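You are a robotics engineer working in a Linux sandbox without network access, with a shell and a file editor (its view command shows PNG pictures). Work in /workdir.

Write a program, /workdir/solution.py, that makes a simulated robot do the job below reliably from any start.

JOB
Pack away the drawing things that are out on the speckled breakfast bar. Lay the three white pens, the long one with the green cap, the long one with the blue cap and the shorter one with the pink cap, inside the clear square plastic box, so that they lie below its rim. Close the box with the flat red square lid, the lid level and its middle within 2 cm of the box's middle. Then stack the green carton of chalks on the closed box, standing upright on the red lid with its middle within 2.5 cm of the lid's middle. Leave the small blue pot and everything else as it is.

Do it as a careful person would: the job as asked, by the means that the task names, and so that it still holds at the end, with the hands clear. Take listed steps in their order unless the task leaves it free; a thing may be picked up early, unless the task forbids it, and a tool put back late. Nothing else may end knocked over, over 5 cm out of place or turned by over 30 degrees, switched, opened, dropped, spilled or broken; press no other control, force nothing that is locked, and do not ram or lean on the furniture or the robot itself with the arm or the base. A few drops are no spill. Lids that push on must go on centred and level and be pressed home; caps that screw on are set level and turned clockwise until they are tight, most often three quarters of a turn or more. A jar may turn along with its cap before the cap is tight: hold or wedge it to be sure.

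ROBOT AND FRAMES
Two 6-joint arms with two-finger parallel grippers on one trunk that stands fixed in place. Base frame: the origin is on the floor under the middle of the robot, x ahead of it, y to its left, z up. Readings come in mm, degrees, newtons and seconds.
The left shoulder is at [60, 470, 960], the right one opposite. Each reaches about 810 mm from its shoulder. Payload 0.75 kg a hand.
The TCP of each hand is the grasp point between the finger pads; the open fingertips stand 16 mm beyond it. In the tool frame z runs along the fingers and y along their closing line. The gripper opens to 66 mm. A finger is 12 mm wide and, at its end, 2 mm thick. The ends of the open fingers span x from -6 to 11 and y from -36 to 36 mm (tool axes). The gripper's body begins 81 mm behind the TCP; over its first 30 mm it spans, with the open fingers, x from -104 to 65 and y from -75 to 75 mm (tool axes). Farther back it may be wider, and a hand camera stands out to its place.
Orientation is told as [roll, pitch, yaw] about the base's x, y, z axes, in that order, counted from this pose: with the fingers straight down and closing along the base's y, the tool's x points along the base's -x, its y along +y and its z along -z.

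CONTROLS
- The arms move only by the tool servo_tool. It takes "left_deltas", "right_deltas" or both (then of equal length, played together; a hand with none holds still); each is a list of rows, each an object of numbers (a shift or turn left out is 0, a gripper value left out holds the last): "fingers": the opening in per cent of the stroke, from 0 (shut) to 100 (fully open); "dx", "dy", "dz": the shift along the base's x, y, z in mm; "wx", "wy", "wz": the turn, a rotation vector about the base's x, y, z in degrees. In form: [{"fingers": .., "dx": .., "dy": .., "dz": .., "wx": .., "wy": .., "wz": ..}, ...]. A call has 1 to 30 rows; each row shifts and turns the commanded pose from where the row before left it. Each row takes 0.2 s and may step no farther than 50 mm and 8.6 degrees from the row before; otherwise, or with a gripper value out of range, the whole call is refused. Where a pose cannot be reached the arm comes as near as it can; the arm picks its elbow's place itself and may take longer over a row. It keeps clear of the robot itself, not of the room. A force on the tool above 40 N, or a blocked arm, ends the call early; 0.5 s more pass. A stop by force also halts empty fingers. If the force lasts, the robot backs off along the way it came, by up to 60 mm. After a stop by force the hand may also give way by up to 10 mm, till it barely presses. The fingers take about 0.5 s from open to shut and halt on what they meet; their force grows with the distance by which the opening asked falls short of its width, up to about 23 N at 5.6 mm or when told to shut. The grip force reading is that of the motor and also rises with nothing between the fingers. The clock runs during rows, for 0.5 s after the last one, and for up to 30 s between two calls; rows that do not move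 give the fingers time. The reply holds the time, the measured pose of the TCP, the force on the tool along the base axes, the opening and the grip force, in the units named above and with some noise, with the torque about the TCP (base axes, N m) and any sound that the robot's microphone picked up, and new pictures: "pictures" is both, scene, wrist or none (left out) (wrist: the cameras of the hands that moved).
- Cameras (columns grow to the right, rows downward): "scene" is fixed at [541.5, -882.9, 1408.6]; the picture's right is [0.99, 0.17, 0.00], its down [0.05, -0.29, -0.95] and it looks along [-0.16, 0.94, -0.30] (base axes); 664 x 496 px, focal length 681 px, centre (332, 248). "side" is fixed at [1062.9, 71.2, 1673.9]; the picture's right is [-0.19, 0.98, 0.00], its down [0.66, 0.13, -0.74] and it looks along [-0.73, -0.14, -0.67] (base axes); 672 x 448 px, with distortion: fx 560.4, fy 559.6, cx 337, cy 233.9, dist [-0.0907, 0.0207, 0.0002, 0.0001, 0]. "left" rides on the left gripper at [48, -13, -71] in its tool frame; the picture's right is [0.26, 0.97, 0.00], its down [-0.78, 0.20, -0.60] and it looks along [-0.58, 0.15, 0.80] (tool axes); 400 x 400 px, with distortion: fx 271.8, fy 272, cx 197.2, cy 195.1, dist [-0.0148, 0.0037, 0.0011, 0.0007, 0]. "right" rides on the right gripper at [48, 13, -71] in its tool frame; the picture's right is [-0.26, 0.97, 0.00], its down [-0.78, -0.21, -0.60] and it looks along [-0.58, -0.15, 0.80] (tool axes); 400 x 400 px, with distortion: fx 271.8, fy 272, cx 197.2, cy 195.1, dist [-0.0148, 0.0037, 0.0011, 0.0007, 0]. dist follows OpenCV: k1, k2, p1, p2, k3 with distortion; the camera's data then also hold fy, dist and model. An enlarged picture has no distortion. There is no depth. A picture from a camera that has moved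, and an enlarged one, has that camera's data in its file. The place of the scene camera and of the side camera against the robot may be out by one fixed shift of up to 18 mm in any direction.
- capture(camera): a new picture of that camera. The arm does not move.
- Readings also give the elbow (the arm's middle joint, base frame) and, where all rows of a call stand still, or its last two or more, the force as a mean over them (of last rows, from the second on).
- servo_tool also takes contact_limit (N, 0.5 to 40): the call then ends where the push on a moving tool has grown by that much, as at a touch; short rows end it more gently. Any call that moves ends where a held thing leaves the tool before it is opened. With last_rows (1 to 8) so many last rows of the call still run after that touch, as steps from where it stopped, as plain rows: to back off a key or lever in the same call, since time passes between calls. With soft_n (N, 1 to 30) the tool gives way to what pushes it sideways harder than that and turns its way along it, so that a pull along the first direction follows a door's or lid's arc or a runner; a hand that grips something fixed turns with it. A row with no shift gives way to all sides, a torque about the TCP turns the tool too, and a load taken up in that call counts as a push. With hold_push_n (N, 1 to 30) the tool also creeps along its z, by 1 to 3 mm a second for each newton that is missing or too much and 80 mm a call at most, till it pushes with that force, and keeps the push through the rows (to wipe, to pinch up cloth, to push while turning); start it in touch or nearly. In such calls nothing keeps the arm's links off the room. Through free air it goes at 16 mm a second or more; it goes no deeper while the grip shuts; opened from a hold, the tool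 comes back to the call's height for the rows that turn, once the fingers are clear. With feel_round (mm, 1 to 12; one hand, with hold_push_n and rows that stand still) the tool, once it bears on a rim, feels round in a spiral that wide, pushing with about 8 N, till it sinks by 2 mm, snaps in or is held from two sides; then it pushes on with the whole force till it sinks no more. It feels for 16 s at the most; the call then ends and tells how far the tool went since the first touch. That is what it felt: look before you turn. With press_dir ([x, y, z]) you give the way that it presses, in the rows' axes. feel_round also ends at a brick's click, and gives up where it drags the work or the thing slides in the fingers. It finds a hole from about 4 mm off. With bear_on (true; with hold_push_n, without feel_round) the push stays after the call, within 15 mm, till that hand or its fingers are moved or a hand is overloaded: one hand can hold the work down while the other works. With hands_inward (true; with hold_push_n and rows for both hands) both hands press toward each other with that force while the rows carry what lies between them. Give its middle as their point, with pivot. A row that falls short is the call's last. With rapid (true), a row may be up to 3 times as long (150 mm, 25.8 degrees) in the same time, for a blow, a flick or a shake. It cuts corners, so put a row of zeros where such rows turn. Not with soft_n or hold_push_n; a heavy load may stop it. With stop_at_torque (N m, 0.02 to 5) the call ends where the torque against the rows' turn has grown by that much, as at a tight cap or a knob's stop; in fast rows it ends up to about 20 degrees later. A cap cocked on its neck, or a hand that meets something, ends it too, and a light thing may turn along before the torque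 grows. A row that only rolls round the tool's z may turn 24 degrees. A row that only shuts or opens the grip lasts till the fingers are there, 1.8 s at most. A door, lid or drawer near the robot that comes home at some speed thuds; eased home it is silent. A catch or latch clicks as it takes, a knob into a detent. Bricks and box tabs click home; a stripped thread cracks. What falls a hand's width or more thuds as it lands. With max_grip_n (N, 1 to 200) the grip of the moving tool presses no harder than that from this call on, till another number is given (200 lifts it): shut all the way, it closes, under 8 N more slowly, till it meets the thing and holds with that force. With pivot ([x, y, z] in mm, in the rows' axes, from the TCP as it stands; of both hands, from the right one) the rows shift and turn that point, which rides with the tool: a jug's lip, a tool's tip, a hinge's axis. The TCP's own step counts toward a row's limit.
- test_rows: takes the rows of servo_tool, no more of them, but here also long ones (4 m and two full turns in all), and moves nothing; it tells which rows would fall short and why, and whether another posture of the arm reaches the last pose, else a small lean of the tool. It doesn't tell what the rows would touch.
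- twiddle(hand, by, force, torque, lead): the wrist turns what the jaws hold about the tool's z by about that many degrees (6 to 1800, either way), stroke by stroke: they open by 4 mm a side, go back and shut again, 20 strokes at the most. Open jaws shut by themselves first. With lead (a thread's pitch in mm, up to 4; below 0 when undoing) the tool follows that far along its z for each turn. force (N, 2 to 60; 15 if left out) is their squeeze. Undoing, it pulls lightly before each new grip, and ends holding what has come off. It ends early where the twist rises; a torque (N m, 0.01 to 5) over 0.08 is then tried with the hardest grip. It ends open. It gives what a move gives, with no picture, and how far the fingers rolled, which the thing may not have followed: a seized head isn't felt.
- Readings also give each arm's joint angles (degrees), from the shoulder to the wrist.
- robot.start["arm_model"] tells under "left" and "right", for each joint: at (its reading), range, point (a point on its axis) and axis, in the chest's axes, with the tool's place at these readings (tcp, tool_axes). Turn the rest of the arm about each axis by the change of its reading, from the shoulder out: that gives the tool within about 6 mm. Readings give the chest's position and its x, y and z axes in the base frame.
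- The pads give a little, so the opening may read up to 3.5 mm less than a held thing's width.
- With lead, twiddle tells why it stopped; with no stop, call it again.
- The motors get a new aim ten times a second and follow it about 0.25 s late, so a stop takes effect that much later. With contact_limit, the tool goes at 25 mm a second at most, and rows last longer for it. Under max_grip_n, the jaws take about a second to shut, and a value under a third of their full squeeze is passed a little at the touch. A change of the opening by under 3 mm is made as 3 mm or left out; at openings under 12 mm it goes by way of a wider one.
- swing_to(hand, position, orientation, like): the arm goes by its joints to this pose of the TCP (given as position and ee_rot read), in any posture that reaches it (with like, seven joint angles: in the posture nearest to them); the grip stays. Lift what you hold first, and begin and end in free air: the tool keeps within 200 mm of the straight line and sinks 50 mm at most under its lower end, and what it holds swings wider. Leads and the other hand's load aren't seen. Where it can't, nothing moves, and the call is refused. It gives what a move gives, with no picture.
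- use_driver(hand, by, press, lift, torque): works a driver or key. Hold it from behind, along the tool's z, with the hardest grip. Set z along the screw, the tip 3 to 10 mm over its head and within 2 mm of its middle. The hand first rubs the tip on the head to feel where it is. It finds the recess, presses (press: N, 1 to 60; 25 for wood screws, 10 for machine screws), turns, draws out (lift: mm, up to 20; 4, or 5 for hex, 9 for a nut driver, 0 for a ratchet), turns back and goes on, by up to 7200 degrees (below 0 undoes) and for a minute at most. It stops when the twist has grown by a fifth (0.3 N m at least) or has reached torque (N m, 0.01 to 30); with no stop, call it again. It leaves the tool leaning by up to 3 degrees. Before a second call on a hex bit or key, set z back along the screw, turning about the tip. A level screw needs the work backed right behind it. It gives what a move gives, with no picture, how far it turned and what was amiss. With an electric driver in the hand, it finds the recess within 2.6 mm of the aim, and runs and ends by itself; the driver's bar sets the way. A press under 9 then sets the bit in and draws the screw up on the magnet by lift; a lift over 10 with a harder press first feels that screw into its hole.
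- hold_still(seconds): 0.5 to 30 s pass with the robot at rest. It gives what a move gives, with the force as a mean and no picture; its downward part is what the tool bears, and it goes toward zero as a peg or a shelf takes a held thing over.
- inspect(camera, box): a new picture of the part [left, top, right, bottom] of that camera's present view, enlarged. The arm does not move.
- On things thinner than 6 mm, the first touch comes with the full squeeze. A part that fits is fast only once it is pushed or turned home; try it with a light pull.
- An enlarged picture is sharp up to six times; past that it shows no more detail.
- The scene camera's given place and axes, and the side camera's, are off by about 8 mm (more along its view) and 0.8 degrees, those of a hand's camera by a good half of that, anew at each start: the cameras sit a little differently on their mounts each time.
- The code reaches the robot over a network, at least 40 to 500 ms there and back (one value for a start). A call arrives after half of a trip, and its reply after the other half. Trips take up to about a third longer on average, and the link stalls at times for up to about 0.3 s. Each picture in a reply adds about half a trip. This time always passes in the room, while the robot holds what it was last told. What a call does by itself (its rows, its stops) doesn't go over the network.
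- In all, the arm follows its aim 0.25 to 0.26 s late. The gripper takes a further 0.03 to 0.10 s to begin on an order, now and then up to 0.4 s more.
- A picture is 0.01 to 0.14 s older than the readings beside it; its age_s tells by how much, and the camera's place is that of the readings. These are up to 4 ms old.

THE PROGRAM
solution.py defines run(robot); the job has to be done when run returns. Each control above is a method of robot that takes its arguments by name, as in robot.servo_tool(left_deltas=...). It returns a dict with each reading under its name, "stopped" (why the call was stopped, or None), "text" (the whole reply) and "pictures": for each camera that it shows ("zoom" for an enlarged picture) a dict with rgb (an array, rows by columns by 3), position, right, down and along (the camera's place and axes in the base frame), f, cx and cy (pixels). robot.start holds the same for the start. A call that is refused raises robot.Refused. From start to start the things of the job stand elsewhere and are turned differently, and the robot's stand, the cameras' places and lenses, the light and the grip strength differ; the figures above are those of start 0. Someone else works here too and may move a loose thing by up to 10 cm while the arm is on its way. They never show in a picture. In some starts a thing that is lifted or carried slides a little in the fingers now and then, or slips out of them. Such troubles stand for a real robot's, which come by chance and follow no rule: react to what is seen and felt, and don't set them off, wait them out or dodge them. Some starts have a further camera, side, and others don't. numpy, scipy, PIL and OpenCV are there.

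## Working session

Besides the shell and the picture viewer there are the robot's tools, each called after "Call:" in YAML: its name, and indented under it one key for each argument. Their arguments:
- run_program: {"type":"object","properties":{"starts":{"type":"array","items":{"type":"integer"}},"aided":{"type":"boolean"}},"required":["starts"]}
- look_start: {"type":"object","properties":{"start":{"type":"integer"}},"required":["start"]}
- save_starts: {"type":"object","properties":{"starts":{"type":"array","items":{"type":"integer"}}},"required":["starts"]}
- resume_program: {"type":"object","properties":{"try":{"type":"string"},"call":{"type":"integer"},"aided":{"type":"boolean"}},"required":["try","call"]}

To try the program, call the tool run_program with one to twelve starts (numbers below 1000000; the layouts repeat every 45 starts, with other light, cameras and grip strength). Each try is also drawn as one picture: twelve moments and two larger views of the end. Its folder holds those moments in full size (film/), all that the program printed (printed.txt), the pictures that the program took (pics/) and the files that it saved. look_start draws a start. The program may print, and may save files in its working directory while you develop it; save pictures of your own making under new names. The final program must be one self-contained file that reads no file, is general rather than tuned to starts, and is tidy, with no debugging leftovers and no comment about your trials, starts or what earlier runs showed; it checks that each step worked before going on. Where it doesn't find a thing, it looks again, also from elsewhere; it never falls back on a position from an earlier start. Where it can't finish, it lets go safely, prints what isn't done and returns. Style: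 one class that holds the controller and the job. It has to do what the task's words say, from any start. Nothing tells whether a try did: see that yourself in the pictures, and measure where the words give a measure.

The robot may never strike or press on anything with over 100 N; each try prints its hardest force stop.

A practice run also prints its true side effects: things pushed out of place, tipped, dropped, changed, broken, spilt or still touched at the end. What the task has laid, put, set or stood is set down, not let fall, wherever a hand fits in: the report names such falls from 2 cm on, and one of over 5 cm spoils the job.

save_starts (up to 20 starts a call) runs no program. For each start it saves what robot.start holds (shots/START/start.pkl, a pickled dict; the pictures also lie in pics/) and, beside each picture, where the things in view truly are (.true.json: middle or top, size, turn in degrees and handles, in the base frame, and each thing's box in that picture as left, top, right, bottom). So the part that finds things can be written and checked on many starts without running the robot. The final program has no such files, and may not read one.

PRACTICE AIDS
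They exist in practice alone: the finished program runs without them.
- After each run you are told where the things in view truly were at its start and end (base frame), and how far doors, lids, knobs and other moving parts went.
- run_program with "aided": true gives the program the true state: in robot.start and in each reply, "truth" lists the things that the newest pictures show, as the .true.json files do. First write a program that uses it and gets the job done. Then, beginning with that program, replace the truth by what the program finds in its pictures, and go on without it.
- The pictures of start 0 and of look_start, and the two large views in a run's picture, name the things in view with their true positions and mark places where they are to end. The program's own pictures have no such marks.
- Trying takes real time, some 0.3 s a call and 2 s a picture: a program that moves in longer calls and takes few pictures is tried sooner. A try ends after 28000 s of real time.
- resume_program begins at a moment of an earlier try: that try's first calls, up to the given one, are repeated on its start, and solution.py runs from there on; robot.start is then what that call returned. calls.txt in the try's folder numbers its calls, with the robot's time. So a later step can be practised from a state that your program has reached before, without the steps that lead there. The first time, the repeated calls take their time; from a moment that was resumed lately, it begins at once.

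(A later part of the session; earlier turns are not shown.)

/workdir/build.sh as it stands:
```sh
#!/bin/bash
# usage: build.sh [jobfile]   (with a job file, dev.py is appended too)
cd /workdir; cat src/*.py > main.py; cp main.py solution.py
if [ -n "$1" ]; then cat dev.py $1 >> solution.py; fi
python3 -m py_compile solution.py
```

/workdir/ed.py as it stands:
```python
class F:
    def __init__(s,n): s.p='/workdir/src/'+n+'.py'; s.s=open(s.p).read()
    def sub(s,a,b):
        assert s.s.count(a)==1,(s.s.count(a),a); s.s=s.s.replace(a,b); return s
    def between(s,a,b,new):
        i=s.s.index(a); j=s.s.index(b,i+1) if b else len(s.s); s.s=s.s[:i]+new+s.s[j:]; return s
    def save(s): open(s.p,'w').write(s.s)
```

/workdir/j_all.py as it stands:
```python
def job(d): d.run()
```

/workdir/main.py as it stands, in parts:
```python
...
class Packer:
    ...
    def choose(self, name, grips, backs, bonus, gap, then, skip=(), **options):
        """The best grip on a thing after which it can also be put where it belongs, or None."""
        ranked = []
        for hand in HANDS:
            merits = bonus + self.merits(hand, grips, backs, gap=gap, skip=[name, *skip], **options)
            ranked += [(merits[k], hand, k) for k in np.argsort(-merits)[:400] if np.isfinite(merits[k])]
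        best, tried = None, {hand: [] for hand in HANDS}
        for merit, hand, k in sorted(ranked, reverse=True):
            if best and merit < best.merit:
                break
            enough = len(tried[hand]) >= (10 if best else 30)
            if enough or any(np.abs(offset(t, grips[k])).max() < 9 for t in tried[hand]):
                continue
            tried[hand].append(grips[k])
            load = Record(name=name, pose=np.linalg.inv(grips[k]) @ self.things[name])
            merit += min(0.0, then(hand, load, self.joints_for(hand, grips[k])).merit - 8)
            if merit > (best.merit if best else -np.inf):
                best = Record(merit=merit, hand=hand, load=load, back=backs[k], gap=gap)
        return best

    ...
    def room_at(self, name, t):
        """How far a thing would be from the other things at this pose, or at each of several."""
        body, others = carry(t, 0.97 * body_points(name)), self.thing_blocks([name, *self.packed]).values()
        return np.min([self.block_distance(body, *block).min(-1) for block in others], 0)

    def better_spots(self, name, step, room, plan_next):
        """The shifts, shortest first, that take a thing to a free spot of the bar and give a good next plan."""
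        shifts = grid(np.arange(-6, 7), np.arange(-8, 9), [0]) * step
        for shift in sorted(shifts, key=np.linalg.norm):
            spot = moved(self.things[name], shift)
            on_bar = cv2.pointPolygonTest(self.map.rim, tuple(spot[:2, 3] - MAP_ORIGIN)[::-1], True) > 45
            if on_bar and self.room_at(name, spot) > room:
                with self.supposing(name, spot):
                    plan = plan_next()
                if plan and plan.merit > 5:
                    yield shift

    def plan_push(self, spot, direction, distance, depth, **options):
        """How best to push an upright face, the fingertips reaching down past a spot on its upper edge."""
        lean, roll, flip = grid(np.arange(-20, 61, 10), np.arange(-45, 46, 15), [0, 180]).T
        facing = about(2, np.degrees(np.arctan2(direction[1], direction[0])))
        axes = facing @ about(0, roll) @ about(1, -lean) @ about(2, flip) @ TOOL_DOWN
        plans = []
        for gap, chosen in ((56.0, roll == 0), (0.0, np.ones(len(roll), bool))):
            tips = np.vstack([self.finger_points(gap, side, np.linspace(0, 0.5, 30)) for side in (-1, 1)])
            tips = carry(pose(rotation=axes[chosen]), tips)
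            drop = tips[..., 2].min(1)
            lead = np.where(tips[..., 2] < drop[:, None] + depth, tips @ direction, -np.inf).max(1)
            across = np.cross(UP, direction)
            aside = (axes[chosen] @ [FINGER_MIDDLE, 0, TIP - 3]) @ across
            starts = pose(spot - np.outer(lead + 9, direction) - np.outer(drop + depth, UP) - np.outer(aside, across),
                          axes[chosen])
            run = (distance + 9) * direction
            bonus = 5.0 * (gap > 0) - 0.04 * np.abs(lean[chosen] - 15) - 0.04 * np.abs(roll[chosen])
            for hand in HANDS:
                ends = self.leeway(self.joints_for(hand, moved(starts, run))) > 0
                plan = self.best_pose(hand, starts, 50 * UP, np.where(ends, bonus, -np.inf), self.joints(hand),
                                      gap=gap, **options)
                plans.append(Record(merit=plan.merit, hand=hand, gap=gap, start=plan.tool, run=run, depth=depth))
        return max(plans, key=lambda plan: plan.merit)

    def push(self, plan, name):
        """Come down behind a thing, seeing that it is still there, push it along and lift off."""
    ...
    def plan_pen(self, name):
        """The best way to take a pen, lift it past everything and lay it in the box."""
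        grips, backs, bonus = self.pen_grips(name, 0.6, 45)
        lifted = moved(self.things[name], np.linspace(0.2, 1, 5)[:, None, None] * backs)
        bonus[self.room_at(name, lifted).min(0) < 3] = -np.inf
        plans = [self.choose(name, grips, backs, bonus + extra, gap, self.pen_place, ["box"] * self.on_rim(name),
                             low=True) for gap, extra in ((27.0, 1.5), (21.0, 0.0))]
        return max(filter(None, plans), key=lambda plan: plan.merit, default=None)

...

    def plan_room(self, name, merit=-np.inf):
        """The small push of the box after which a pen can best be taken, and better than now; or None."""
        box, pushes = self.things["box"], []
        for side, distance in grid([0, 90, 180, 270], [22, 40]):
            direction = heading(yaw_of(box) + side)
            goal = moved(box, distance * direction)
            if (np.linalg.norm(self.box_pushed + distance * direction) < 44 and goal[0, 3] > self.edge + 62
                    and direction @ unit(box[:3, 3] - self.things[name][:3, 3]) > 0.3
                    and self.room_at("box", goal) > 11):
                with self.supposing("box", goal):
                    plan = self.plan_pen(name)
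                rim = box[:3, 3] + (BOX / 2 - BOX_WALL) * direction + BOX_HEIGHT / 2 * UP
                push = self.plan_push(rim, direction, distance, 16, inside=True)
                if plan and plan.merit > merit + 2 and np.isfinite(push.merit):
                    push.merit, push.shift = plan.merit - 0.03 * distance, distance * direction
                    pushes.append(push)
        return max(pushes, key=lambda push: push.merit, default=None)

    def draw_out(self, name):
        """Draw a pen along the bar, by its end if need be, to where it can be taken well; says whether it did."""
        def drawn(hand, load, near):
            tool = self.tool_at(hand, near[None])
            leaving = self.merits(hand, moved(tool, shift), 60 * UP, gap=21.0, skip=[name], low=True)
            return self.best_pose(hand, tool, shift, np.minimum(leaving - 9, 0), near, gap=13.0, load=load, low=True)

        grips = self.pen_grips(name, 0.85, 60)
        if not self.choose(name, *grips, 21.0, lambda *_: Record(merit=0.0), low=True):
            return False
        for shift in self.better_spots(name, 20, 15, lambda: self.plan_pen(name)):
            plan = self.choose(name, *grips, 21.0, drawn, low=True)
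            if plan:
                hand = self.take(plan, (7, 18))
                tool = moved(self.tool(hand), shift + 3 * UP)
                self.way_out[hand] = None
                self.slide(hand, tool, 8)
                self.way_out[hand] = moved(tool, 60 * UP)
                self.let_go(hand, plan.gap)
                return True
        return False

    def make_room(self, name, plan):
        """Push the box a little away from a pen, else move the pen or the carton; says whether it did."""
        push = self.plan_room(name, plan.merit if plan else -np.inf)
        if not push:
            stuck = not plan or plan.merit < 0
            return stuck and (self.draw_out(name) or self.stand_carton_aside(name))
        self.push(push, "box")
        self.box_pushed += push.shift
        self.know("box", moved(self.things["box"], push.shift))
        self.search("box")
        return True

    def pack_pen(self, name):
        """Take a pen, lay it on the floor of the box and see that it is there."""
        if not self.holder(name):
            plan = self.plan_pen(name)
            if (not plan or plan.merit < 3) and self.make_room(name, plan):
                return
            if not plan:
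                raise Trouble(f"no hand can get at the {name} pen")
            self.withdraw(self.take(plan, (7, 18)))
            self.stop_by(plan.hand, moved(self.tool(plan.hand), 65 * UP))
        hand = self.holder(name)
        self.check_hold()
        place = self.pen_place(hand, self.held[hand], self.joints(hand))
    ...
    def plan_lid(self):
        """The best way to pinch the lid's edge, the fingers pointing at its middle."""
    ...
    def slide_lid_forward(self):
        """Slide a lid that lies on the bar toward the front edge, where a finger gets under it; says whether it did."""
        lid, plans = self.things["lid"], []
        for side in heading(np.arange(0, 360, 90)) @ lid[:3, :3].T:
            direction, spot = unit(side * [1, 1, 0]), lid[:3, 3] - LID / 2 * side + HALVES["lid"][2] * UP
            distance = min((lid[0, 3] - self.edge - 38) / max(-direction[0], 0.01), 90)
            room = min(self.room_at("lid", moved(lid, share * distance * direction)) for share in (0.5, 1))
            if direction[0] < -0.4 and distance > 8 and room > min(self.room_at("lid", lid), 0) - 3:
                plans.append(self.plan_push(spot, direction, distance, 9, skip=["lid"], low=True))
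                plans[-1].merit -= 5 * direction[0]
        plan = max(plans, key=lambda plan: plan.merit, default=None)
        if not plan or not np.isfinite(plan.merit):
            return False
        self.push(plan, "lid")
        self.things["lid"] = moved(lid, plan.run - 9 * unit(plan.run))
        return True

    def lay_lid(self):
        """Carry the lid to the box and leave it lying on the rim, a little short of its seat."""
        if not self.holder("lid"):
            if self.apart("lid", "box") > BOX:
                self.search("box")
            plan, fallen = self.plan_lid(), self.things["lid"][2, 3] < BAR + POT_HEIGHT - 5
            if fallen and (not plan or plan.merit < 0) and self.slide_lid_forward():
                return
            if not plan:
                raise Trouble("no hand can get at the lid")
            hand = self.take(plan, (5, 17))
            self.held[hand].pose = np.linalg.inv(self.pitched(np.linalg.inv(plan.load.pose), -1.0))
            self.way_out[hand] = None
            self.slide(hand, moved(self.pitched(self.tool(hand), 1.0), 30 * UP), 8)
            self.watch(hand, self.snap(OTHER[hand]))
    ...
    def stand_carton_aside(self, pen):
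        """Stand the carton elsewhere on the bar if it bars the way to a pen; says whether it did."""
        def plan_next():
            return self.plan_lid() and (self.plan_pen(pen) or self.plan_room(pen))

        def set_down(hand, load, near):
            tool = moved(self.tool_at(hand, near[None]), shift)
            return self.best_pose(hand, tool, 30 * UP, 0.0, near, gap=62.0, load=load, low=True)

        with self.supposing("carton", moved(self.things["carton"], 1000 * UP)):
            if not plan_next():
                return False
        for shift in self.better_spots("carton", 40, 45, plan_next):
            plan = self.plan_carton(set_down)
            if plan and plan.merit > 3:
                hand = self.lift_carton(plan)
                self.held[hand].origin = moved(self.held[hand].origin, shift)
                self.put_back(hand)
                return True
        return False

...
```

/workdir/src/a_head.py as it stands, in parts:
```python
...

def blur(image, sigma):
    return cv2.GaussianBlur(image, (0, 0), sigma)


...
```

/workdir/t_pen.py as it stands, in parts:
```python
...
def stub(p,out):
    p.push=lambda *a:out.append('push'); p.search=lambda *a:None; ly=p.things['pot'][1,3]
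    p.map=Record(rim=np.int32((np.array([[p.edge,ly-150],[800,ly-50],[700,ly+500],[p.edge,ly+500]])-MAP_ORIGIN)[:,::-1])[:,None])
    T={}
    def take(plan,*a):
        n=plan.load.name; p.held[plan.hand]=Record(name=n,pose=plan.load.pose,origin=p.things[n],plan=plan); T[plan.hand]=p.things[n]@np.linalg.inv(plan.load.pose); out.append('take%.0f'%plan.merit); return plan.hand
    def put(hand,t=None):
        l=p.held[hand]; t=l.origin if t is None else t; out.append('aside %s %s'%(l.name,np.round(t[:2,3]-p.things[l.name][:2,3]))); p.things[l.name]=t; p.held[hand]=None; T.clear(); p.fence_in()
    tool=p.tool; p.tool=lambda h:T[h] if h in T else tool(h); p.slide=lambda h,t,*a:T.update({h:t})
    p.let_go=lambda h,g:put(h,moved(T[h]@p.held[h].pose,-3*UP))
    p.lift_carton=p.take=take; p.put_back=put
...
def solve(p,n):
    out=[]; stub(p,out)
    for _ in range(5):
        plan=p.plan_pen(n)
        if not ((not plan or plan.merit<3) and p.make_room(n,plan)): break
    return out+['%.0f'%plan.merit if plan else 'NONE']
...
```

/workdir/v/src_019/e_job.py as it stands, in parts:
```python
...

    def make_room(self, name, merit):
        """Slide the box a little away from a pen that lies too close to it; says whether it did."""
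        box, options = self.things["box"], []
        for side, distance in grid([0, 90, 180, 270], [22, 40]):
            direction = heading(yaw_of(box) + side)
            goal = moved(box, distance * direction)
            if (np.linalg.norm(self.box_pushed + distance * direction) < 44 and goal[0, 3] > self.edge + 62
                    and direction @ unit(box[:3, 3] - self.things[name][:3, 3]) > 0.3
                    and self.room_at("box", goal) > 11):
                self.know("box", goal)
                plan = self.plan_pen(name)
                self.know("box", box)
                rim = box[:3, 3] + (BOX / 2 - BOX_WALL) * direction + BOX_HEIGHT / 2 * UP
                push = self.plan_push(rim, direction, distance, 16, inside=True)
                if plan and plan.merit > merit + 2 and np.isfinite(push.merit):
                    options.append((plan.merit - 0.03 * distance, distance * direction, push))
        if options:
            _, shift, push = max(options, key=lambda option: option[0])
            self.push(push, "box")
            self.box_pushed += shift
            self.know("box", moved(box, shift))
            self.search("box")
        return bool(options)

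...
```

```bash
cd /workdir; python3 - <<'E'
from ed import F
F('a_head').sub('''def blur(image, sigma):''','''def merit_of(plan):
    return plan.merit if plan else -np.inf


def blur(image, sigma):''').save()
f=F('e_job')
f.sub('''    def better_spots(self, name, step, room, plan_next):
        """The shifts, shortest first, that take a thing to a free spot of the bar and give a good next plan."""''','''    def better_spots(self, name, step, room, helps):
        """The shifts, shortest first, that take a thing to a free spot of the bar where it helps to have it."""''')
f.sub('''                    plan = plan_next()
                if plan and plan.merit > 5:
''','''                    better = helps()
                if better:
''')
f.sub('''        bonus[self.room_at(name, lifted).min(0) < 3] = -np.inf
''','''        room = self.room_at(name, lifted).min(0)
        bonus += np.where(room > 4, np.minimum(room - 10, 0), -np.inf)
''')
f.sub("self.better_spots(name, 20, 15, lambda: self.plan_pen(name))","self.better_spots(name, 20, 15, lambda: merit_of(self.plan_pen(name)) > 7)")
f.sub("        return max(filter(None, plans), key=lambda plan: plan.merit, default=None)","        return max(plans, key=merit_of)")
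f.sub("        return max(pushes, key=lambda push: push.merit, default=None)","        return max(pushes, key=merit_of, default=None)")
f.sub("        return max(plans, key=lambda plan: plan.merit)","        return max(plans, key=merit_of)")
f.sub("if plan and plan.merit > merit + 2 and","if merit_of(plan) > merit + 2 and")
f.sub("if merit > (best.merit if best else -np.inf):","if merit > merit_of(best):")
f.sub("            if best and merit < best.merit:","            if merit < merit_of(best):")
f.sub('''    def make_room(self, name, plan):''','''    def make_room(self, name, merit):''')
f.sub('''        push = self.plan_room(name, plan.merit if plan else -np.inf)
        if not push:
            stuck = not plan or plan.merit < 0
            return stuck and (self.draw_out(name) or self.stand_carton_aside(name))''','''        push = self.plan_room(name, merit)
        if not push:
            return merit < 0 and (self.draw_out(name) or self.stand_carton_aside(name))''')
f.sub("if (not plan or plan.merit < 3) and self.make_room(name, plan):","if merit_of(plan) < 3 and self.make_room(name, merit_of(plan)):")
f.save()
F('f_lid').sub('''        plan = max(plans, key=lambda plan: plan.merit, default=None)
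        if not plan or not np.isfinite(plan.merit):''','''        plan = max(plans, key=merit_of, default=None)
        if not np.isfinite(merit_of(plan)):''').sub("if fallen and (not plan or plan.merit < 0) and","if fallen and merit_of(plan) < 0 and").save()
g=F('g_carton')
g.sub('''        def plan_next():
            return self.plan_lid() and (self.plan_pen(pen) or self.plan_room(pen))
''','''        def helps():
            return self.plan_lid() and (merit_of(self.plan_pen(pen)) > 4 or self.plan_room(pen, 2))
''').sub("if not plan_next():","if not helps():").sub("40, 45, plan_next)","40, 45, helps)").sub("if plan and plan.merit > 3:","if merit_of(plan) > 3:").save()
F('e_job').sub("def plan_room(self, name, merit=-np.inf):","def plan_room(self, name, merit):").save()
for n in ('t_pen.py','t_dist.py'):
    s=open(n).read().replace("p.make_room(n,plan)","p.make_room(n,merit_of(plan))").replace("[800,ly-50],[700,ly+500]","[880,ly+50],[750,ly+500]"); open(n,'w').write(s)
E
./build.sh j_all.py; export OMP_NUM_THREADS=1 OPENBLAS_NUM_THREADS=1; python3 t_dist.py 0 30 > v/d0.txt 2>&1 & timeout 500 python3 t_pen.py k 9 12 18 35 38 72 108 125 183 220 233 326 340 363 407 455 34 52 53 114 122 342 415 459 473 522 509; wait; cat v/d0.txt; python3 t_dist.py k 42 201
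```

```text
9 9 green [ 67. -39.] take4, aside green [-20.  20.], 7 (7s)
12 12 green [ 63. -59.] take5, aside green [-40.  40.], 12 (5s)
18 18 green [ 66. -55.] take4, aside green [-20.  40.], 8 (10s)
35 5 green [ 82. -29.] take-0, aside green [ 0. 20.], 11 (5s)
38 8 green [ 27. -48.] take8, aside green [-0. 20.], 10 (6s)
72 12 pink [83.  3.] take15, aside carton [200.   0.], 6 (12s)
108 18 green [ 52. -41.] push, take7, aside green [-20.  20.], 10 (11s)
125 5 green [  9. -49.] take11, aside green [ 0. 20.], 12 (5s)
183 3 green [ 72. -50.] take4, aside green [-40.  20.], 8 (6s)
220 10 pink [ 74. -42.] take15, aside carton [ 0. 40.], 9 (3s)
233 23 green [ 47. -40.] take8, aside green [-20.  20.], 11 (11s)
326 26 green [ 76. -36.] take3, aside green [ 0. 40.], 13 (10s)
340 10 green [ 62. -36.] take5, aside green [-20.  20.], 8 (8s)
363 3 green [ 73. -48.] take-1, aside green [ 0. 40.], 7 (7s)
407 17 green [ 74. -25.] take3, aside green [-40.  -0.], 10 (10s)
455 5 pink [63. -1.] take15, aside carton [40.  0.], 7 (3s)
34 4 pink [ 31. -33.] push, 1 (4s)
52 22 pink [68.  3.] 2 (3s)
53 23 green [ 55. -24.] 0 (2s)
114 24 green [49. 61.] 2 (1s)
122 2 green [16. 60.] 1 (1s)
342 12 pink [38. 34.] push, 2 (1s)
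415 25 pink [ -9. -79.] push, take10, aside pink [ 0. 20.], 7 (16s)
459 9 green [ 52. -30.] 2 (1s)
473 23 pink [-69.  40.] take-3, aside pink [20.  0.], 8 (5s)
522 12 pink [18. 88.] push, take16, aside carton [160.   0.], 5 (232s)
509 29 green [ 58. -21.] push, 2 (3s)
0 0 lid None green 10, blue 14, pink 12, lid 14, seat 16, carton 15
1 1 carton None green 13, blue 13, push, pink 6, lid 14, seat 16, carton 16
2 2 box None green 13, blue 9, pink 12, lid 14, seat 16, carton 12
3 3 green None green 13, blue 12, pink 12, lid 13, seat 16, carton 17
4 4 blue None green 13, blue 12, push, pink 9, lid 14, seat 15, carton 16
5 5 pink None green 13, blue 9, pink 9, lid 13, seat 16, carton 15
6 6 lid None green 13, blue 9, pink 13, lid 14, seat 16, carton 15
7 7 carton None green 13, blue 14, push, pink 6, lid 14, seat 16, carton 16
8 8 box None green 13, blue 13, pink 9, lid 13, seat 16, carton 16
9 9 green None green 13, blue 11, pink 12, lid 14, seat 16, carton 15
10 10 blue None green 13, blue 12, pink 12, lid 14, seat 16, carton 15
11 11 pink None green 13, blue 14, push, pink 11, lid 14, seat 16, carton 15
12 12 lid None green 13, blue 13, push, pink 4, lid 13, seat 16, carton 17
13 13 carton None green 13, blue 14, push, pink 12, lid 13, seat 16, carton 16
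14 14 box None green 13, blue 12, push, pink 12, lid 14, seat 16, carton 15
15 15 green None green 13, blue 12, pink 9, lid 14, seat 16, carton 15
16 16 blue None green 13, blue 14, pink 5, lid 14, seat 16, carton 16
17 17 pink None green 12, blue 14, pink 12, lid 14, seat 16, carton 15
18 18 lid None green 13, blue 12, pink 12, lid 14, seat 16, carton 15
19 19 carton None green 13, blue 14, pink 4, lid 14, seat 16, carton 14
20 20 box None green 12, blue 14, pink 10, lid 14, seat 16, carton 11
21 21 green None green 13, blue 12, pink 10, lid 14, seat 16, carton 12
22 22 blue None green 11, blue 14, pink 9, lid 14, seat 16, carton 14
23 23 pink None green 13, blue 13, pink 5, lid 14, seat 16, carton 16
24 24 lid None green 13, blue 13, push, pink 8, lid 14, seat 16, carton 16
25 25 carton None green 11, blue 14, pink 11, lid 14, seat 15, carton 10
26 26 box None green 13, blue 11, pink 12, lid 14, seat 16, carton 16
27 27 green None green 13, blue 9, pink 14, lid 13, seat 16, carton 17
28 28 blue None green 13, blue 11, pink 12, lid 14, seat 16, carton 14
29 29 pink None green 13, blue 12, pink 12, lid 13, seat 16, carton 15
42 12 carton [-33.  11.] green 13, blue 13, take16, aside carton [160.   0.], push, pink 9, lid 13, seat 16, carton 16
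201 21 green [ 88. -24.] take-3, aside green [ 0. 20.], green 10, blue 12, pink 10, lid 14, seat 16, carton 12
```

```bash
cd /workdir && ls && cat build.sh && wc -l src/*.py && cat j_force.py && cat j_all.py && ls runs | tail -20
```

```text
__pycache__
al.py
ba.py
base.py
base2.py
build.sh
dev.py
dev1.py
ds.py
ed.py
fing.py
fingdata.pkl
fit.py
j_all.py
j_fault.py
j_force.py
j_lid.py
j_pens.py
kin.py
lag.pkl
lg.py
lib.py
main.py
mont.py
off.py
pics
replay.py
runs
shots
slip.py
solution.py
src
start0
sv.py
sv2.py
t_aside.py
t_box.py
t_box2.py
t_c.py
t_case.py
t_col.py
t_det.py
t_dist.py
t_f.py
t_fing.py
t_fing2.py
t_held.py
t_jump.py
t_lag.py
t_lag2.py
t_lag3.py
t_lay.py
t_m.py
t_map.py
t_path.py
t_pen.py
t_plan.py
t_plan2.py
t_plan3.py
t_prep.py
t_reach.py
t_rel.py
t_rev.py
t_rev2.py
t_rev3.py
t_shape.py
t_skew.py
t_tmp.py
t_tr.py
t_v.py
t_w.py
t_wide.py
t_x.py
v
#!/bin/bash
# usage: build.sh [jobfile]   (with a job file, dev.py is appended too)
cd /workdir; cat src/*.py > main.py; cp main.py solution.py
if [ -n "$1" ]; then cat dev.py $1 >> solution.py; fi
python3 -m py_compile solution.py
   198 src/a_head.py
   365 src/b_kin.py
   293 src/c_map.py
   416 src/d_find.py
   372 src/e_job.py
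   134 src/f_lid.py
   156 src/g_carton.py
     3 src/z_tail.py
  1937 total
import os
def job(d):
    s=int(os.getcwd().split('start')[-1]) if 'start' in os.getcwd() else int(os.environ.get('S',0))
    plan_pen,choose=d.plan_pen,d.choose
    if s in (57,13,24): d.plan_pen=lambda n: None if n=='pink' and np.linalg.norm(d.things['pink'][:3,3]-d.things['carton'][:3,3])<180 else plan_pen(n)
    def skewed(name,grips,backs,bonus,*a,**k):
        if name=='carton': bonus=np.where(np.abs(grips[:,:3,1]@d.things['carton'][:3,1])<np.cos(np.radians(20 if s==25 else 12)),bonus+8,-np.inf)
        return choose(name,grips,backs,bonus,*a,**k)
    if s in (25,20): d.choose=skewed
    d.run()
def job(d): d.run()
018_start6
018_start9
019_start10
019_start12
019_start2
019_start6
019_start7
019_start9
020_start12
020_start13
020_start20
020_start24
020_start25
020_start57
021_start104
021_start113
021_start116
021_start13
021_start24
021_start57
```

```bash
cd /workdir && cat src/e_job.py
```

```text
    # ------------------------------------------------------------------ planning and gripping

    def merits(self, hand, tools, backs, enough=9.0, **options):
        """How much room the hand has at these poses and on its way there; -inf where it has none.

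        The way comes from the poses shifted by backs.
        """
        q = self.joints_for(hand, np.stack([moved(tools, share * backs) for share in (0, 0.4, 1)]))
        leeway = np.minimum(self.leeway(q).min(0), 50 - np.abs(q[0] - q[2]).max(-1))
        room = np.where(leeway > 0, enough, -np.inf)
        for joints, spare in zip(q, (0, 2, 8)):
            open_ = room > 1
            room[open_] = np.minimum(room[open_], self.clearance(hand, joints[open_], alone=True, **options) - spare)
        stretch = np.minimum(q[..., 2].min(0) - 55, 0)
        ease = 0.3 * np.minimum(leeway, 12) - 0.008 * stretch ** 2 - 0.01 * np.abs(q[0, :, 3])
        return np.where(room > 1, room + ease, -np.inf)

    def choose(self, name, grips, backs, bonus, gap, then, skip=(), **options):
        """The best grip on a thing after which it can also be put where it belongs, or None."""
        ranked = []
        for hand in HANDS:
            merits = bonus + self.merits(hand, grips, backs, gap=gap, skip=[name, *skip], **options)
            ranked += [(merits[k], hand, k) for k in np.argsort(-merits)[:400] if np.isfinite(merits[k])]
        best, tried = None, {hand: [] for hand in HANDS}
        for merit, hand, k in sorted(ranked, reverse=True):
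            if merit < merit_of(best):
                break
            enough = len(tried[hand]) >= (10 if best else 30)
            if enough or any(np.abs(offset(t, grips[k])).max() < 9 for t in tried[hand]):
                continue
            tried[hand].append(grips[k])
            load = Record(name=name, pose=np.linalg.inv(grips[k]) @ self.things[name])
            merit += min(0.0, then(hand, load, self.joints_for(hand, grips[k])).merit - 8)
            if merit > merit_of(best):
                best = Record(merit=merit, hand=hand, load=load, back=backs[k], gap=gap)
        return best

    def best_pose(self, hand, tools, backs, bonus, near, **options):
        """The best of these poses, those near the given joint readings preferred."""
        way = np.linalg.norm((self.joints_for(hand, tools) - near) * JOINT_COST, axis=1)
        merits = bonus - 0.03 * way + self.merits(hand, tools, backs, **options)
        k = merits.argmax()
        return Record(merit=merits[k], index=k, tool=tools[k], back=np.broadcast_to(backs, (len(tools), 3))[k])

    def carried_straight(self, hand, near, tools):
        """For each pose, whether the tool gets there in a straight line from these joint readings."""
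        start = self.tool_at(hand, near)
        move = offset(start, tools) * np.linspace(0, 1, 12)[:, None, None]
        q = self.joints_for(hand, moved(start, move[..., :3], move[..., 3:]))
        return (self.leeway(q).min(0) > -2) & (np.abs(np.diff(q, axis=0)).max((0, 2)) < 40)

    def step_to(self, hand, tool, within, step=8.0):
        """Move the tool a short way straight to a pose, and trim it there."""
        self.slide(hand, tool, step)
        if self.settle(hand, tool, within, 3) > within + 5:
            raise Trouble(f"the {hand} hand did not get to its place")

    def take(self, plan, widths, force=200.0):
        """Go to a thing, close in on it step by step while seeing that it stays, and shut the fingers."""
        hand, name = plan.hand, plan.load.name
        to_grip = np.linalg.inv(plan.load.pose)
        self.rest(OTHER[hand])
        self.withdraw(hand)
        hover = self.joints_for(hand, moved(self.things[name] @ to_grip, plan.back))
        ends = [hover, self.joints(hand)]
        self.set_gap(hand, next((gap for gap in (STROKE, 45) if self.clearance(hand, ends, gap).min() > 12), plan.gap))
        if name not in PENS and self.stop_by(hand, moved(self.things[name] @ to_grip, plan.back + 85 * UP)):
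            self.review(self.snap(hand))
        self.travel(hand, hover)
        eye = self.verify(name, hand)
        self.set_gap(hand, plan.gap)
        self.way_out[hand] = self.tool(hand)
        for share, within in ((0.65, 4.0), (0.3, 1.6), (0.0, 1.6)):
            self.step_to(hand, moved(self.things[name] @ to_grip, share * plan.back), within)
            if share or eye != hand:
                self.review(self.snap(eye), name)
        self.set_gap(hand, 0, force)
        if not widths[0] < self.gap(hand) < widths[1]:
            self.lost.add(name)
            self.set_gap(hand, max(plan.gap, self.gap(hand) + 8))
            raise Trouble(f"the fingers did not get hold of {called(name)}")
        self.held[hand] = Record(name=name, pose=plan.load.pose, widths=widths, origin=self.things[name], plan=plan)
        return hand

    def holder(self, name):
        return next((hand for hand, load in self.held.items() if load and load.name == name), None)

    def check_hold(self):
        """Raises Trouble if the fingers have shut on where their load was."""
        for hand, load in self.held.items():
            if load and self.gap(hand) < load.widths[0]:
                self.let_go(hand, self.gap(hand))
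                if load.name not in PENS:
                    self.way_out[hand] = self.tool(hand) @ pose(-45 * UP)
                raise Trouble(f"{called(load.name)} has left the fingers")

    def watch(self, hand, view, doubt=2.5):
        """Learn from a view how the load sits in this hand; says whether the view showed it well enough.

        The load may have swung about the pads. Raises Trouble if it has slid so far that a new plan is due.
        """
        self.check_hold()
        load, tool = self.held[hand], self.tool(hand)
        freedom = block_diag(tool[:3, :3], tool[:3, :3]) @ IN_GRIP
        fits = []
        for swings, reach in (([0], 9.0), ([0], 20.0), (np.arange(-60, 61, 10), 9.0)):
            if not any(f.met > 0.75 for f in fits):
                starts = tool @ pose(PADS, about(1, swings)) @ pose(-PADS) @ load.pose
                fits += [f for f in (self.fit(load.name, [view], t, freedom, reach) for t in starts) if f.good]
        found = max(fits, key=lambda f: f.met * f.filling, default=None)
        if not found or found.doubt > doubt:
            return False
        ends = corners(HALVES[load.name])
        slid = np.linalg.norm(carry(found.pose, ends) - carry(tool @ load.pose, ends), axis=1).max()
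        load.pose = np.linalg.inv(tool) @ found.pose
        if slid > 13:
            raise Trouble(f"{called(load.name)} has slid in the fingers")
        return True

    def oversee(self, hand, onto, looks):
        """Let the other hand look at this one's load and at where it goes; says whether it saw both."""
        name = self.held[hand].name
        for attempt in range(looks):
            points = np.vstack([carry(t, corners(half)) for t, half in map(self.thing_blocks().get, (name, onto))])
            view = self.look(points, self.thing_blocks([name, onto, "box", *PENS]), rises=(30, 40, 55))
            if self.watch(hand, view, 2.5 + 0.5 * attempt) and self.review(view, onto):
                return True
        return False

    def lower(self, hand, onto, goal, heights):
        """Carry a load to the tool pose that goal gives and down by steps, watched by the other hand."""
        name = self.held[hand].name
        self.rest(OTHER[hand])
        self.travel(hand, self.joints_for(hand, moved(goal(), 32 * UP)))
        self.way_out[hand] = moved(self.tool(hand), 40 * UP)
        if not self.oversee(hand, onto, 4):
            self.lost.add(onto)
            raise Trouble(f"the {name} and the {onto} are not both to be seen")
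        for height in heights:
            self.step_to(hand, moved(goal(), height * UP), 1.2 if height == heights[-1] else 3.0)
            view = self.snap(OTHER[hand])
            if not self.watch(hand, view, 5.0):
                raise Trouble(f"the {name} is no longer seen in the fingers")
            self.review(view)

    def let_go(self, hand, gap):
        """Open the fingers; the load counts as lost until it has been seen again."""
        load, self.held[hand] = self.held[hand], None
        self.things[load.name] = self.tool(hand) @ load.pose
        self.lost.add(load.name)
        self.set_gap(hand, gap)

    def put_back(self, hand):
        """Set a load down where it was taken."""
        load = self.held[hand]
        tool = load.origin @ np.linalg.inv(load.pose)
        self.rest(OTHER[hand])
        self.travel(hand, self.joints_for(hand, moved(tool, 30 * UP)))
        self.snap(hand)
        self.slide(hand, tool, 7)
        self.way_out[hand] = moved(tool, load.plan.back)
        self.let_go(hand, load.plan.gap)
        self.withdraw(hand)

    @contextmanager
    def supposing(self, name, t):
        """Plan as if a thing stood at this pose."""
        things = dict(self.things)
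        self.know(name, t)
        try:
            yield
        finally:
            self.things = things

    def room_at(self, name, t):
        """How far a thing would be from the other things at this pose, or at each of several."""
        body, others = carry(t, 0.97 * body_points(name)), self.thing_blocks([name, *self.packed]).values()
        return np.min([self.block_distance(body, *block).min(-1) for block in others], 0)

    def better_spots(self, name, step, room, helps):
        """The shifts, shortest first, that take a thing to a free spot of the bar where it helps to have it."""
        shifts = grid(np.arange(-6, 7), np.arange(-8, 9), [0]) * step
        for shift in sorted(shifts, key=np.linalg.norm):
            spot = moved(self.things[name], shift)
            on_bar = cv2.pointPolygonTest(self.map.rim, tuple(spot[:2, 3] - MAP_ORIGIN)[::-1], True) > 45
            if on_bar and self.room_at(name, spot) > room:
                with self.supposing(name, spot):
                    better = helps()
                if better:
                    yield shift

    def plan_push(self, spot, direction, distance, depth, **options):
        """How best to push an upright face, the fingertips reaching down past a spot on its upper edge."""
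        lean, roll, flip = grid(np.arange(-20, 61, 10), np.arange(-45, 46, 15), [0, 180]).T
        facing = about(2, np.degrees(np.arctan2(direction[1], direction[0])))
        axes = facing @ about(0, roll) @ about(1, -lean) @ about(2, flip) @ TOOL_DOWN
        plans = []
        for gap, chosen in ((56.0, roll == 0), (0.0, np.ones(len(roll), bool))):
            tips = np.vstack([self.finger_points(gap, side, np.linspace(0, 0.5, 30)) for side in (-1, 1)])
            tips = carry(pose(rotation=axes[chosen]), tips)
            drop = tips[..., 2].min(1)
            lead = np.where(tips[..., 2] < drop[:, None] + depth, tips @ direction, -np.inf).max(1)
            across = np.cross(UP, direction)
            aside = (axes[chosen] @ [FINGER_MIDDLE, 0, TIP - 3]) @ across
            starts = pose(spot - np.outer(lead + 9, direction) - np.outer(drop + depth, UP) - np.outer(aside, across),
                          axes[chosen])
            run = (distance + 9) * direction
            bonus = 5.0 * (gap > 0) - 0.04 * np.abs(lean[chosen] - 15) - 0.04 * np.abs(roll[chosen])
            for hand in HANDS:
                ends = self.leeway(self.joints_for(hand, moved(starts, run))) > 0
                plan = self.best_pose(hand, starts, 50 * UP, np.where(ends, bonus, -np.inf), self.joints(hand),
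                                      gap=gap, **options)
                plans.append(Record(merit=plan.merit, hand=hand, gap=gap, start=plan.tool, run=run, depth=depth))
        return max(plans, key=merit_of)

    def push(self, plan, name):
        """Come down behind a thing, seeing that it is still there, push it along and lift off."""
        if not np.isfinite(plan.merit):
            raise Trouble(f"no hand can push the {name}")
        hand, start, run, direction = plan.hand, plan.start, plan.run, unit(plan.run)
        self.rest(OTHER[hand])
        self.withdraw(hand)
        self.set_gap(hand, 56)
        self.travel(hand, self.joints_for(hand, moved(start, 50 * UP)))
        self.review(self.snap(hand), name)
        self.set_gap(hand, plan.gap)
        self.way_out[hand] = self.tool(hand)
        self.step_to(hand, moved(start, (plan.depth + 6) * UP), 2.0, 12)
        self.review(self.snap(hand), name)
        self.step_to(hand, start, 1.5)
        self.lost.add(name)
        for share in (0.5, 0.85, 1.0):
            self.way_out[hand] = moved(start, share * run - 25 * direction + 55 * UP)
            self.slide(hand, moved(start, share * run), 5)
        self.settle(hand, moved(start, run), 1.5, 2)
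        self.slide(hand, moved(start, run - 8 * direction + 6 * UP), 8)
        self.withdraw(hand)

    # ------------------------------------------------------------------ the pens

    def pen_grips(self, name, outmost, steepest):
        """Grips across a pen's barrel, the fingertips just clear of what it lies on; their ways and bonuses."""
        t, (reach, radius, _) = self.things[name], HALVES[name]
        along, pitch, roll, flip = grid(np.linspace(-outmost, outmost, 7) * reach,
                                        np.arange(-steepest, steepest + 1, 7.5), np.arange(-24, 25, 6), [0, 180]).T
        axes = about(2, yaw_of(t)) @ about(0, roll) @ about(1, pitch) @ about(2, flip) @ TOOL_DOWN
        lowest = (corners([5, radius + 2, 0]) @ axes[:, 2, :, None])[..., 0].min(1)
        grip = [FINGER_MIDDLE, 0, TIP] + np.outer((radius - 0.8 + lowest) / axes[:, 2, 2], UP)
        grips = pose(t[:3, 3] + np.outer(along, t[:3, 0]) - (axes @ grip[..., None])[..., 0], axes)
        bonus = -0.04 * np.abs(pitch) - 0.006 * roll ** 2 - 0.002 * along ** 2
        return grips, -60 * unit(axes[:, :, 2] - 0.4 * UP), bonus

    def plan_pen(self, name):
        """The best way to take a pen, lift it past everything and lay it in the box."""
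        grips, backs, bonus = self.pen_grips(name, 0.6, 45)
        lifted = moved(self.things[name], np.linspace(0.2, 1, 5)[:, None, None] * backs)
        room = self.room_at(name, lifted).min(0)
        bonus += np.where(room > 4, np.minimum(room - 10, 0), -np.inf)
        plans = [self.choose(name, grips, backs, bonus + extra, gap, self.pen_place, ["box"] * self.on_rim(name),
                             low=True) for gap, extra in ((27.0, 1.5), (21.0, 0.0))]
        return max(plans, key=merit_of)

    def pen_place(self, hand, load, near):
        """The best pose in which to let go of a pen in the box, its lower end just over the floor."""
        box, (reach, radius, _) = self.things["box"], HALVES[load.name]
        yaws = np.arange(45, 360, 90 if reach > BOX / 2 - 20 else 45)
        yaw, lane, along, pitch, roll = grid(yaws, np.arange(-36, 37, 12), [-14, 0, 14],
                                             np.array([-15, -8, 0, 8, 15]) * 57.3 / reach, [-20, -10, 0, 10, 20]).T
        level = box[:3, :3] @ about(2, yaw)
        rise = BOX_WALL + 4 + radius + reach * np.abs(np.sin(np.radians(pitch))) - BOX_HEIGHT / 2
        pens = pose(box[:3, 3], level) @ pose(np.c_[along, lane, rise], about(1, pitch) @ about(0, roll))
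        ends = carry(pens, np.array([[-reach, 0, 0], [reach, 0, 0]]))
        spare = self.box_distance(ends, True).min(1) - radius
        fits = spare > 3
        bonus = (0.3 * np.minimum(spare - 10, 0) - 0.15 * np.abs(pitch) - 0.04 * np.abs(roll)
                 + 0.08 * np.abs(lane) * (not self.packed))
        tools = pens[fits] @ np.linalg.inv(load.pose)
        line = carry(pens, np.outer(np.linspace(-reach, reach, 9), [1, 0, 0]))
        for other in self.packed:
            between = self.block_distance(line, self.things[other], HALVES[other]).min(1) - radius
            bonus += 0.6 * np.minimum(between - 7, 0)
        hopeful = np.argsort(-bonus[fits] + 99 * (self.leeway(self.joints_for(hand, tools)) < 0))[:350]
        return self.best_pose(hand, tools[hopeful], 115 * UP, bonus[fits][hopeful], near,
                              gap=22.0, low=True, inside=True, load=load, skip=self.packed)

    def plan_room(self, name, merit):
        """The small push of the box after which a pen can best be taken, and better than now; or None."""
        box, pushes = self.things["box"], []
        for side, distance in grid([0, 90, 180, 270], [22, 40]):
            direction = heading(yaw_of(box) + side)
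            goal = moved(box, distance * direction)
            if (np.linalg.norm(self.box_pushed + distance * direction) < 44 and goal[0, 3] > self.edge + 62
                    and direction @ unit(box[:3, 3] - self.things[name][:3, 3]) > 0.3
                    and self.room_at("box", goal) > 11):
                with self.supposing("box", goal):
                    plan = self.plan_pen(name)
                rim = box[:3, 3] + (BOX / 2 - BOX_WALL) * direction + BOX_HEIGHT / 2 * UP
                push = self.plan_push(rim, direction, distance, 16, inside=True)
                if merit_of(plan) > merit + 2 and np.isfinite(push.merit):
                    push.merit, push.shift = plan.merit - 0.03 * distance, distance * direction
                    pushes.append(push)
        return max(pushes, key=merit_of, default=None)

    def draw_out(self, name):
        """Draw a pen along the bar, by its end if need be, to where it can be taken well; says whether it did."""
        def drawn(hand, load, near):
            tool = self.tool_at(hand, near[None])
            leaving = self.merits(hand, moved(tool, shift), 60 * UP, gap=21.0, skip=[name], low=True)
            return self.best_pose(hand, tool, shift, np.minimum(leaving - 9, 0), near, gap=13.0, load=load, low=True)

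        grips = self.pen_grips(name, 0.85, 60)
        if not self.choose(name, *grips, 21.0, lambda *_: Record(merit=0.0), low=True):
            return False
        for shift in self.better_spots(name, 20, 15, lambda: merit_of(self.plan_pen(name)) > 7):
            plan = self.choose(name, *grips, 21.0, drawn, low=True)
            if plan:
                hand = self.take(plan, (7, 18))
                tool = moved(self.tool(hand), shift + 3 * UP)
                self.way_out[hand] = None
                self.slide(hand, tool, 8)
                self.way_out[hand] = moved(tool, 60 * UP)
                self.let_go(hand, plan.gap)
                return True
        return False

    def make_room(self, name, merit):
        """Push the box a little away from a pen, else move the pen or the carton; says whether it did."""
        push = self.plan_room(name, merit)
        if not push:
            return merit < 0 and (self.draw_out(name) or self.stand_carton_aside(name))
        self.push(push, "box")
        self.box_pushed += push.shift
        self.know("box", moved(self.things["box"], push.shift))
        self.search("box")
        return True

    def pack_pen(self, name):
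        """Take a pen, lay it on the floor of the box and see that it is there."""
        if not self.holder(name):
            plan = self.plan_pen(name)
            if merit_of(plan) < 3 and self.make_room(name, merit_of(plan)):
                return
            if not plan:
                raise Trouble(f"no hand can get at the {name} pen")
            self.withdraw(self.take(plan, (7, 18)))
            self.stop_by(plan.hand, moved(self.tool(plan.hand), 65 * UP))
        hand = self.holder(name)
        self.check_hold()
        place = self.pen_place(hand, self.held[hand], self.joints(hand))
        if not np.isfinite(place.merit):
            self.put_back(hand)
            raise Trouble(f"the {name} pen cannot be brought into the box as it is held")
        self.rest(OTHER[hand])
        self.travel(hand, self.joints_for(hand, moved(place.tool, place.back)))
        self.check_hold()
        eye = OTHER[hand] if self.oversee(hand, "box", 2) else self.verify("box", hand)
        self.way_out[hand] = self.tool(hand)
        self.step_to(hand, moved(place.tool, 72 * UP), 3.0, 12)
        self.review(self.snap(eye))
        self.step_to(hand, moved(place.tool, 20 * UP), 3.5, 12)
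        self.slide(hand, place.tool, 7)
        self.check_hold()
        self.let_go(hand, 22)
        self.withdraw(hand)
        self.set_gap(hand, STROKE)
        if self.cap_in_box(name, self.snap(hand)):
            self.note_packed(name)

    def note_packed(self, name):
        self.know(name, levelled(self.things[name], BAR + BOX_WALL + HALVES[name][2]))
        self.packed.add(name)
```

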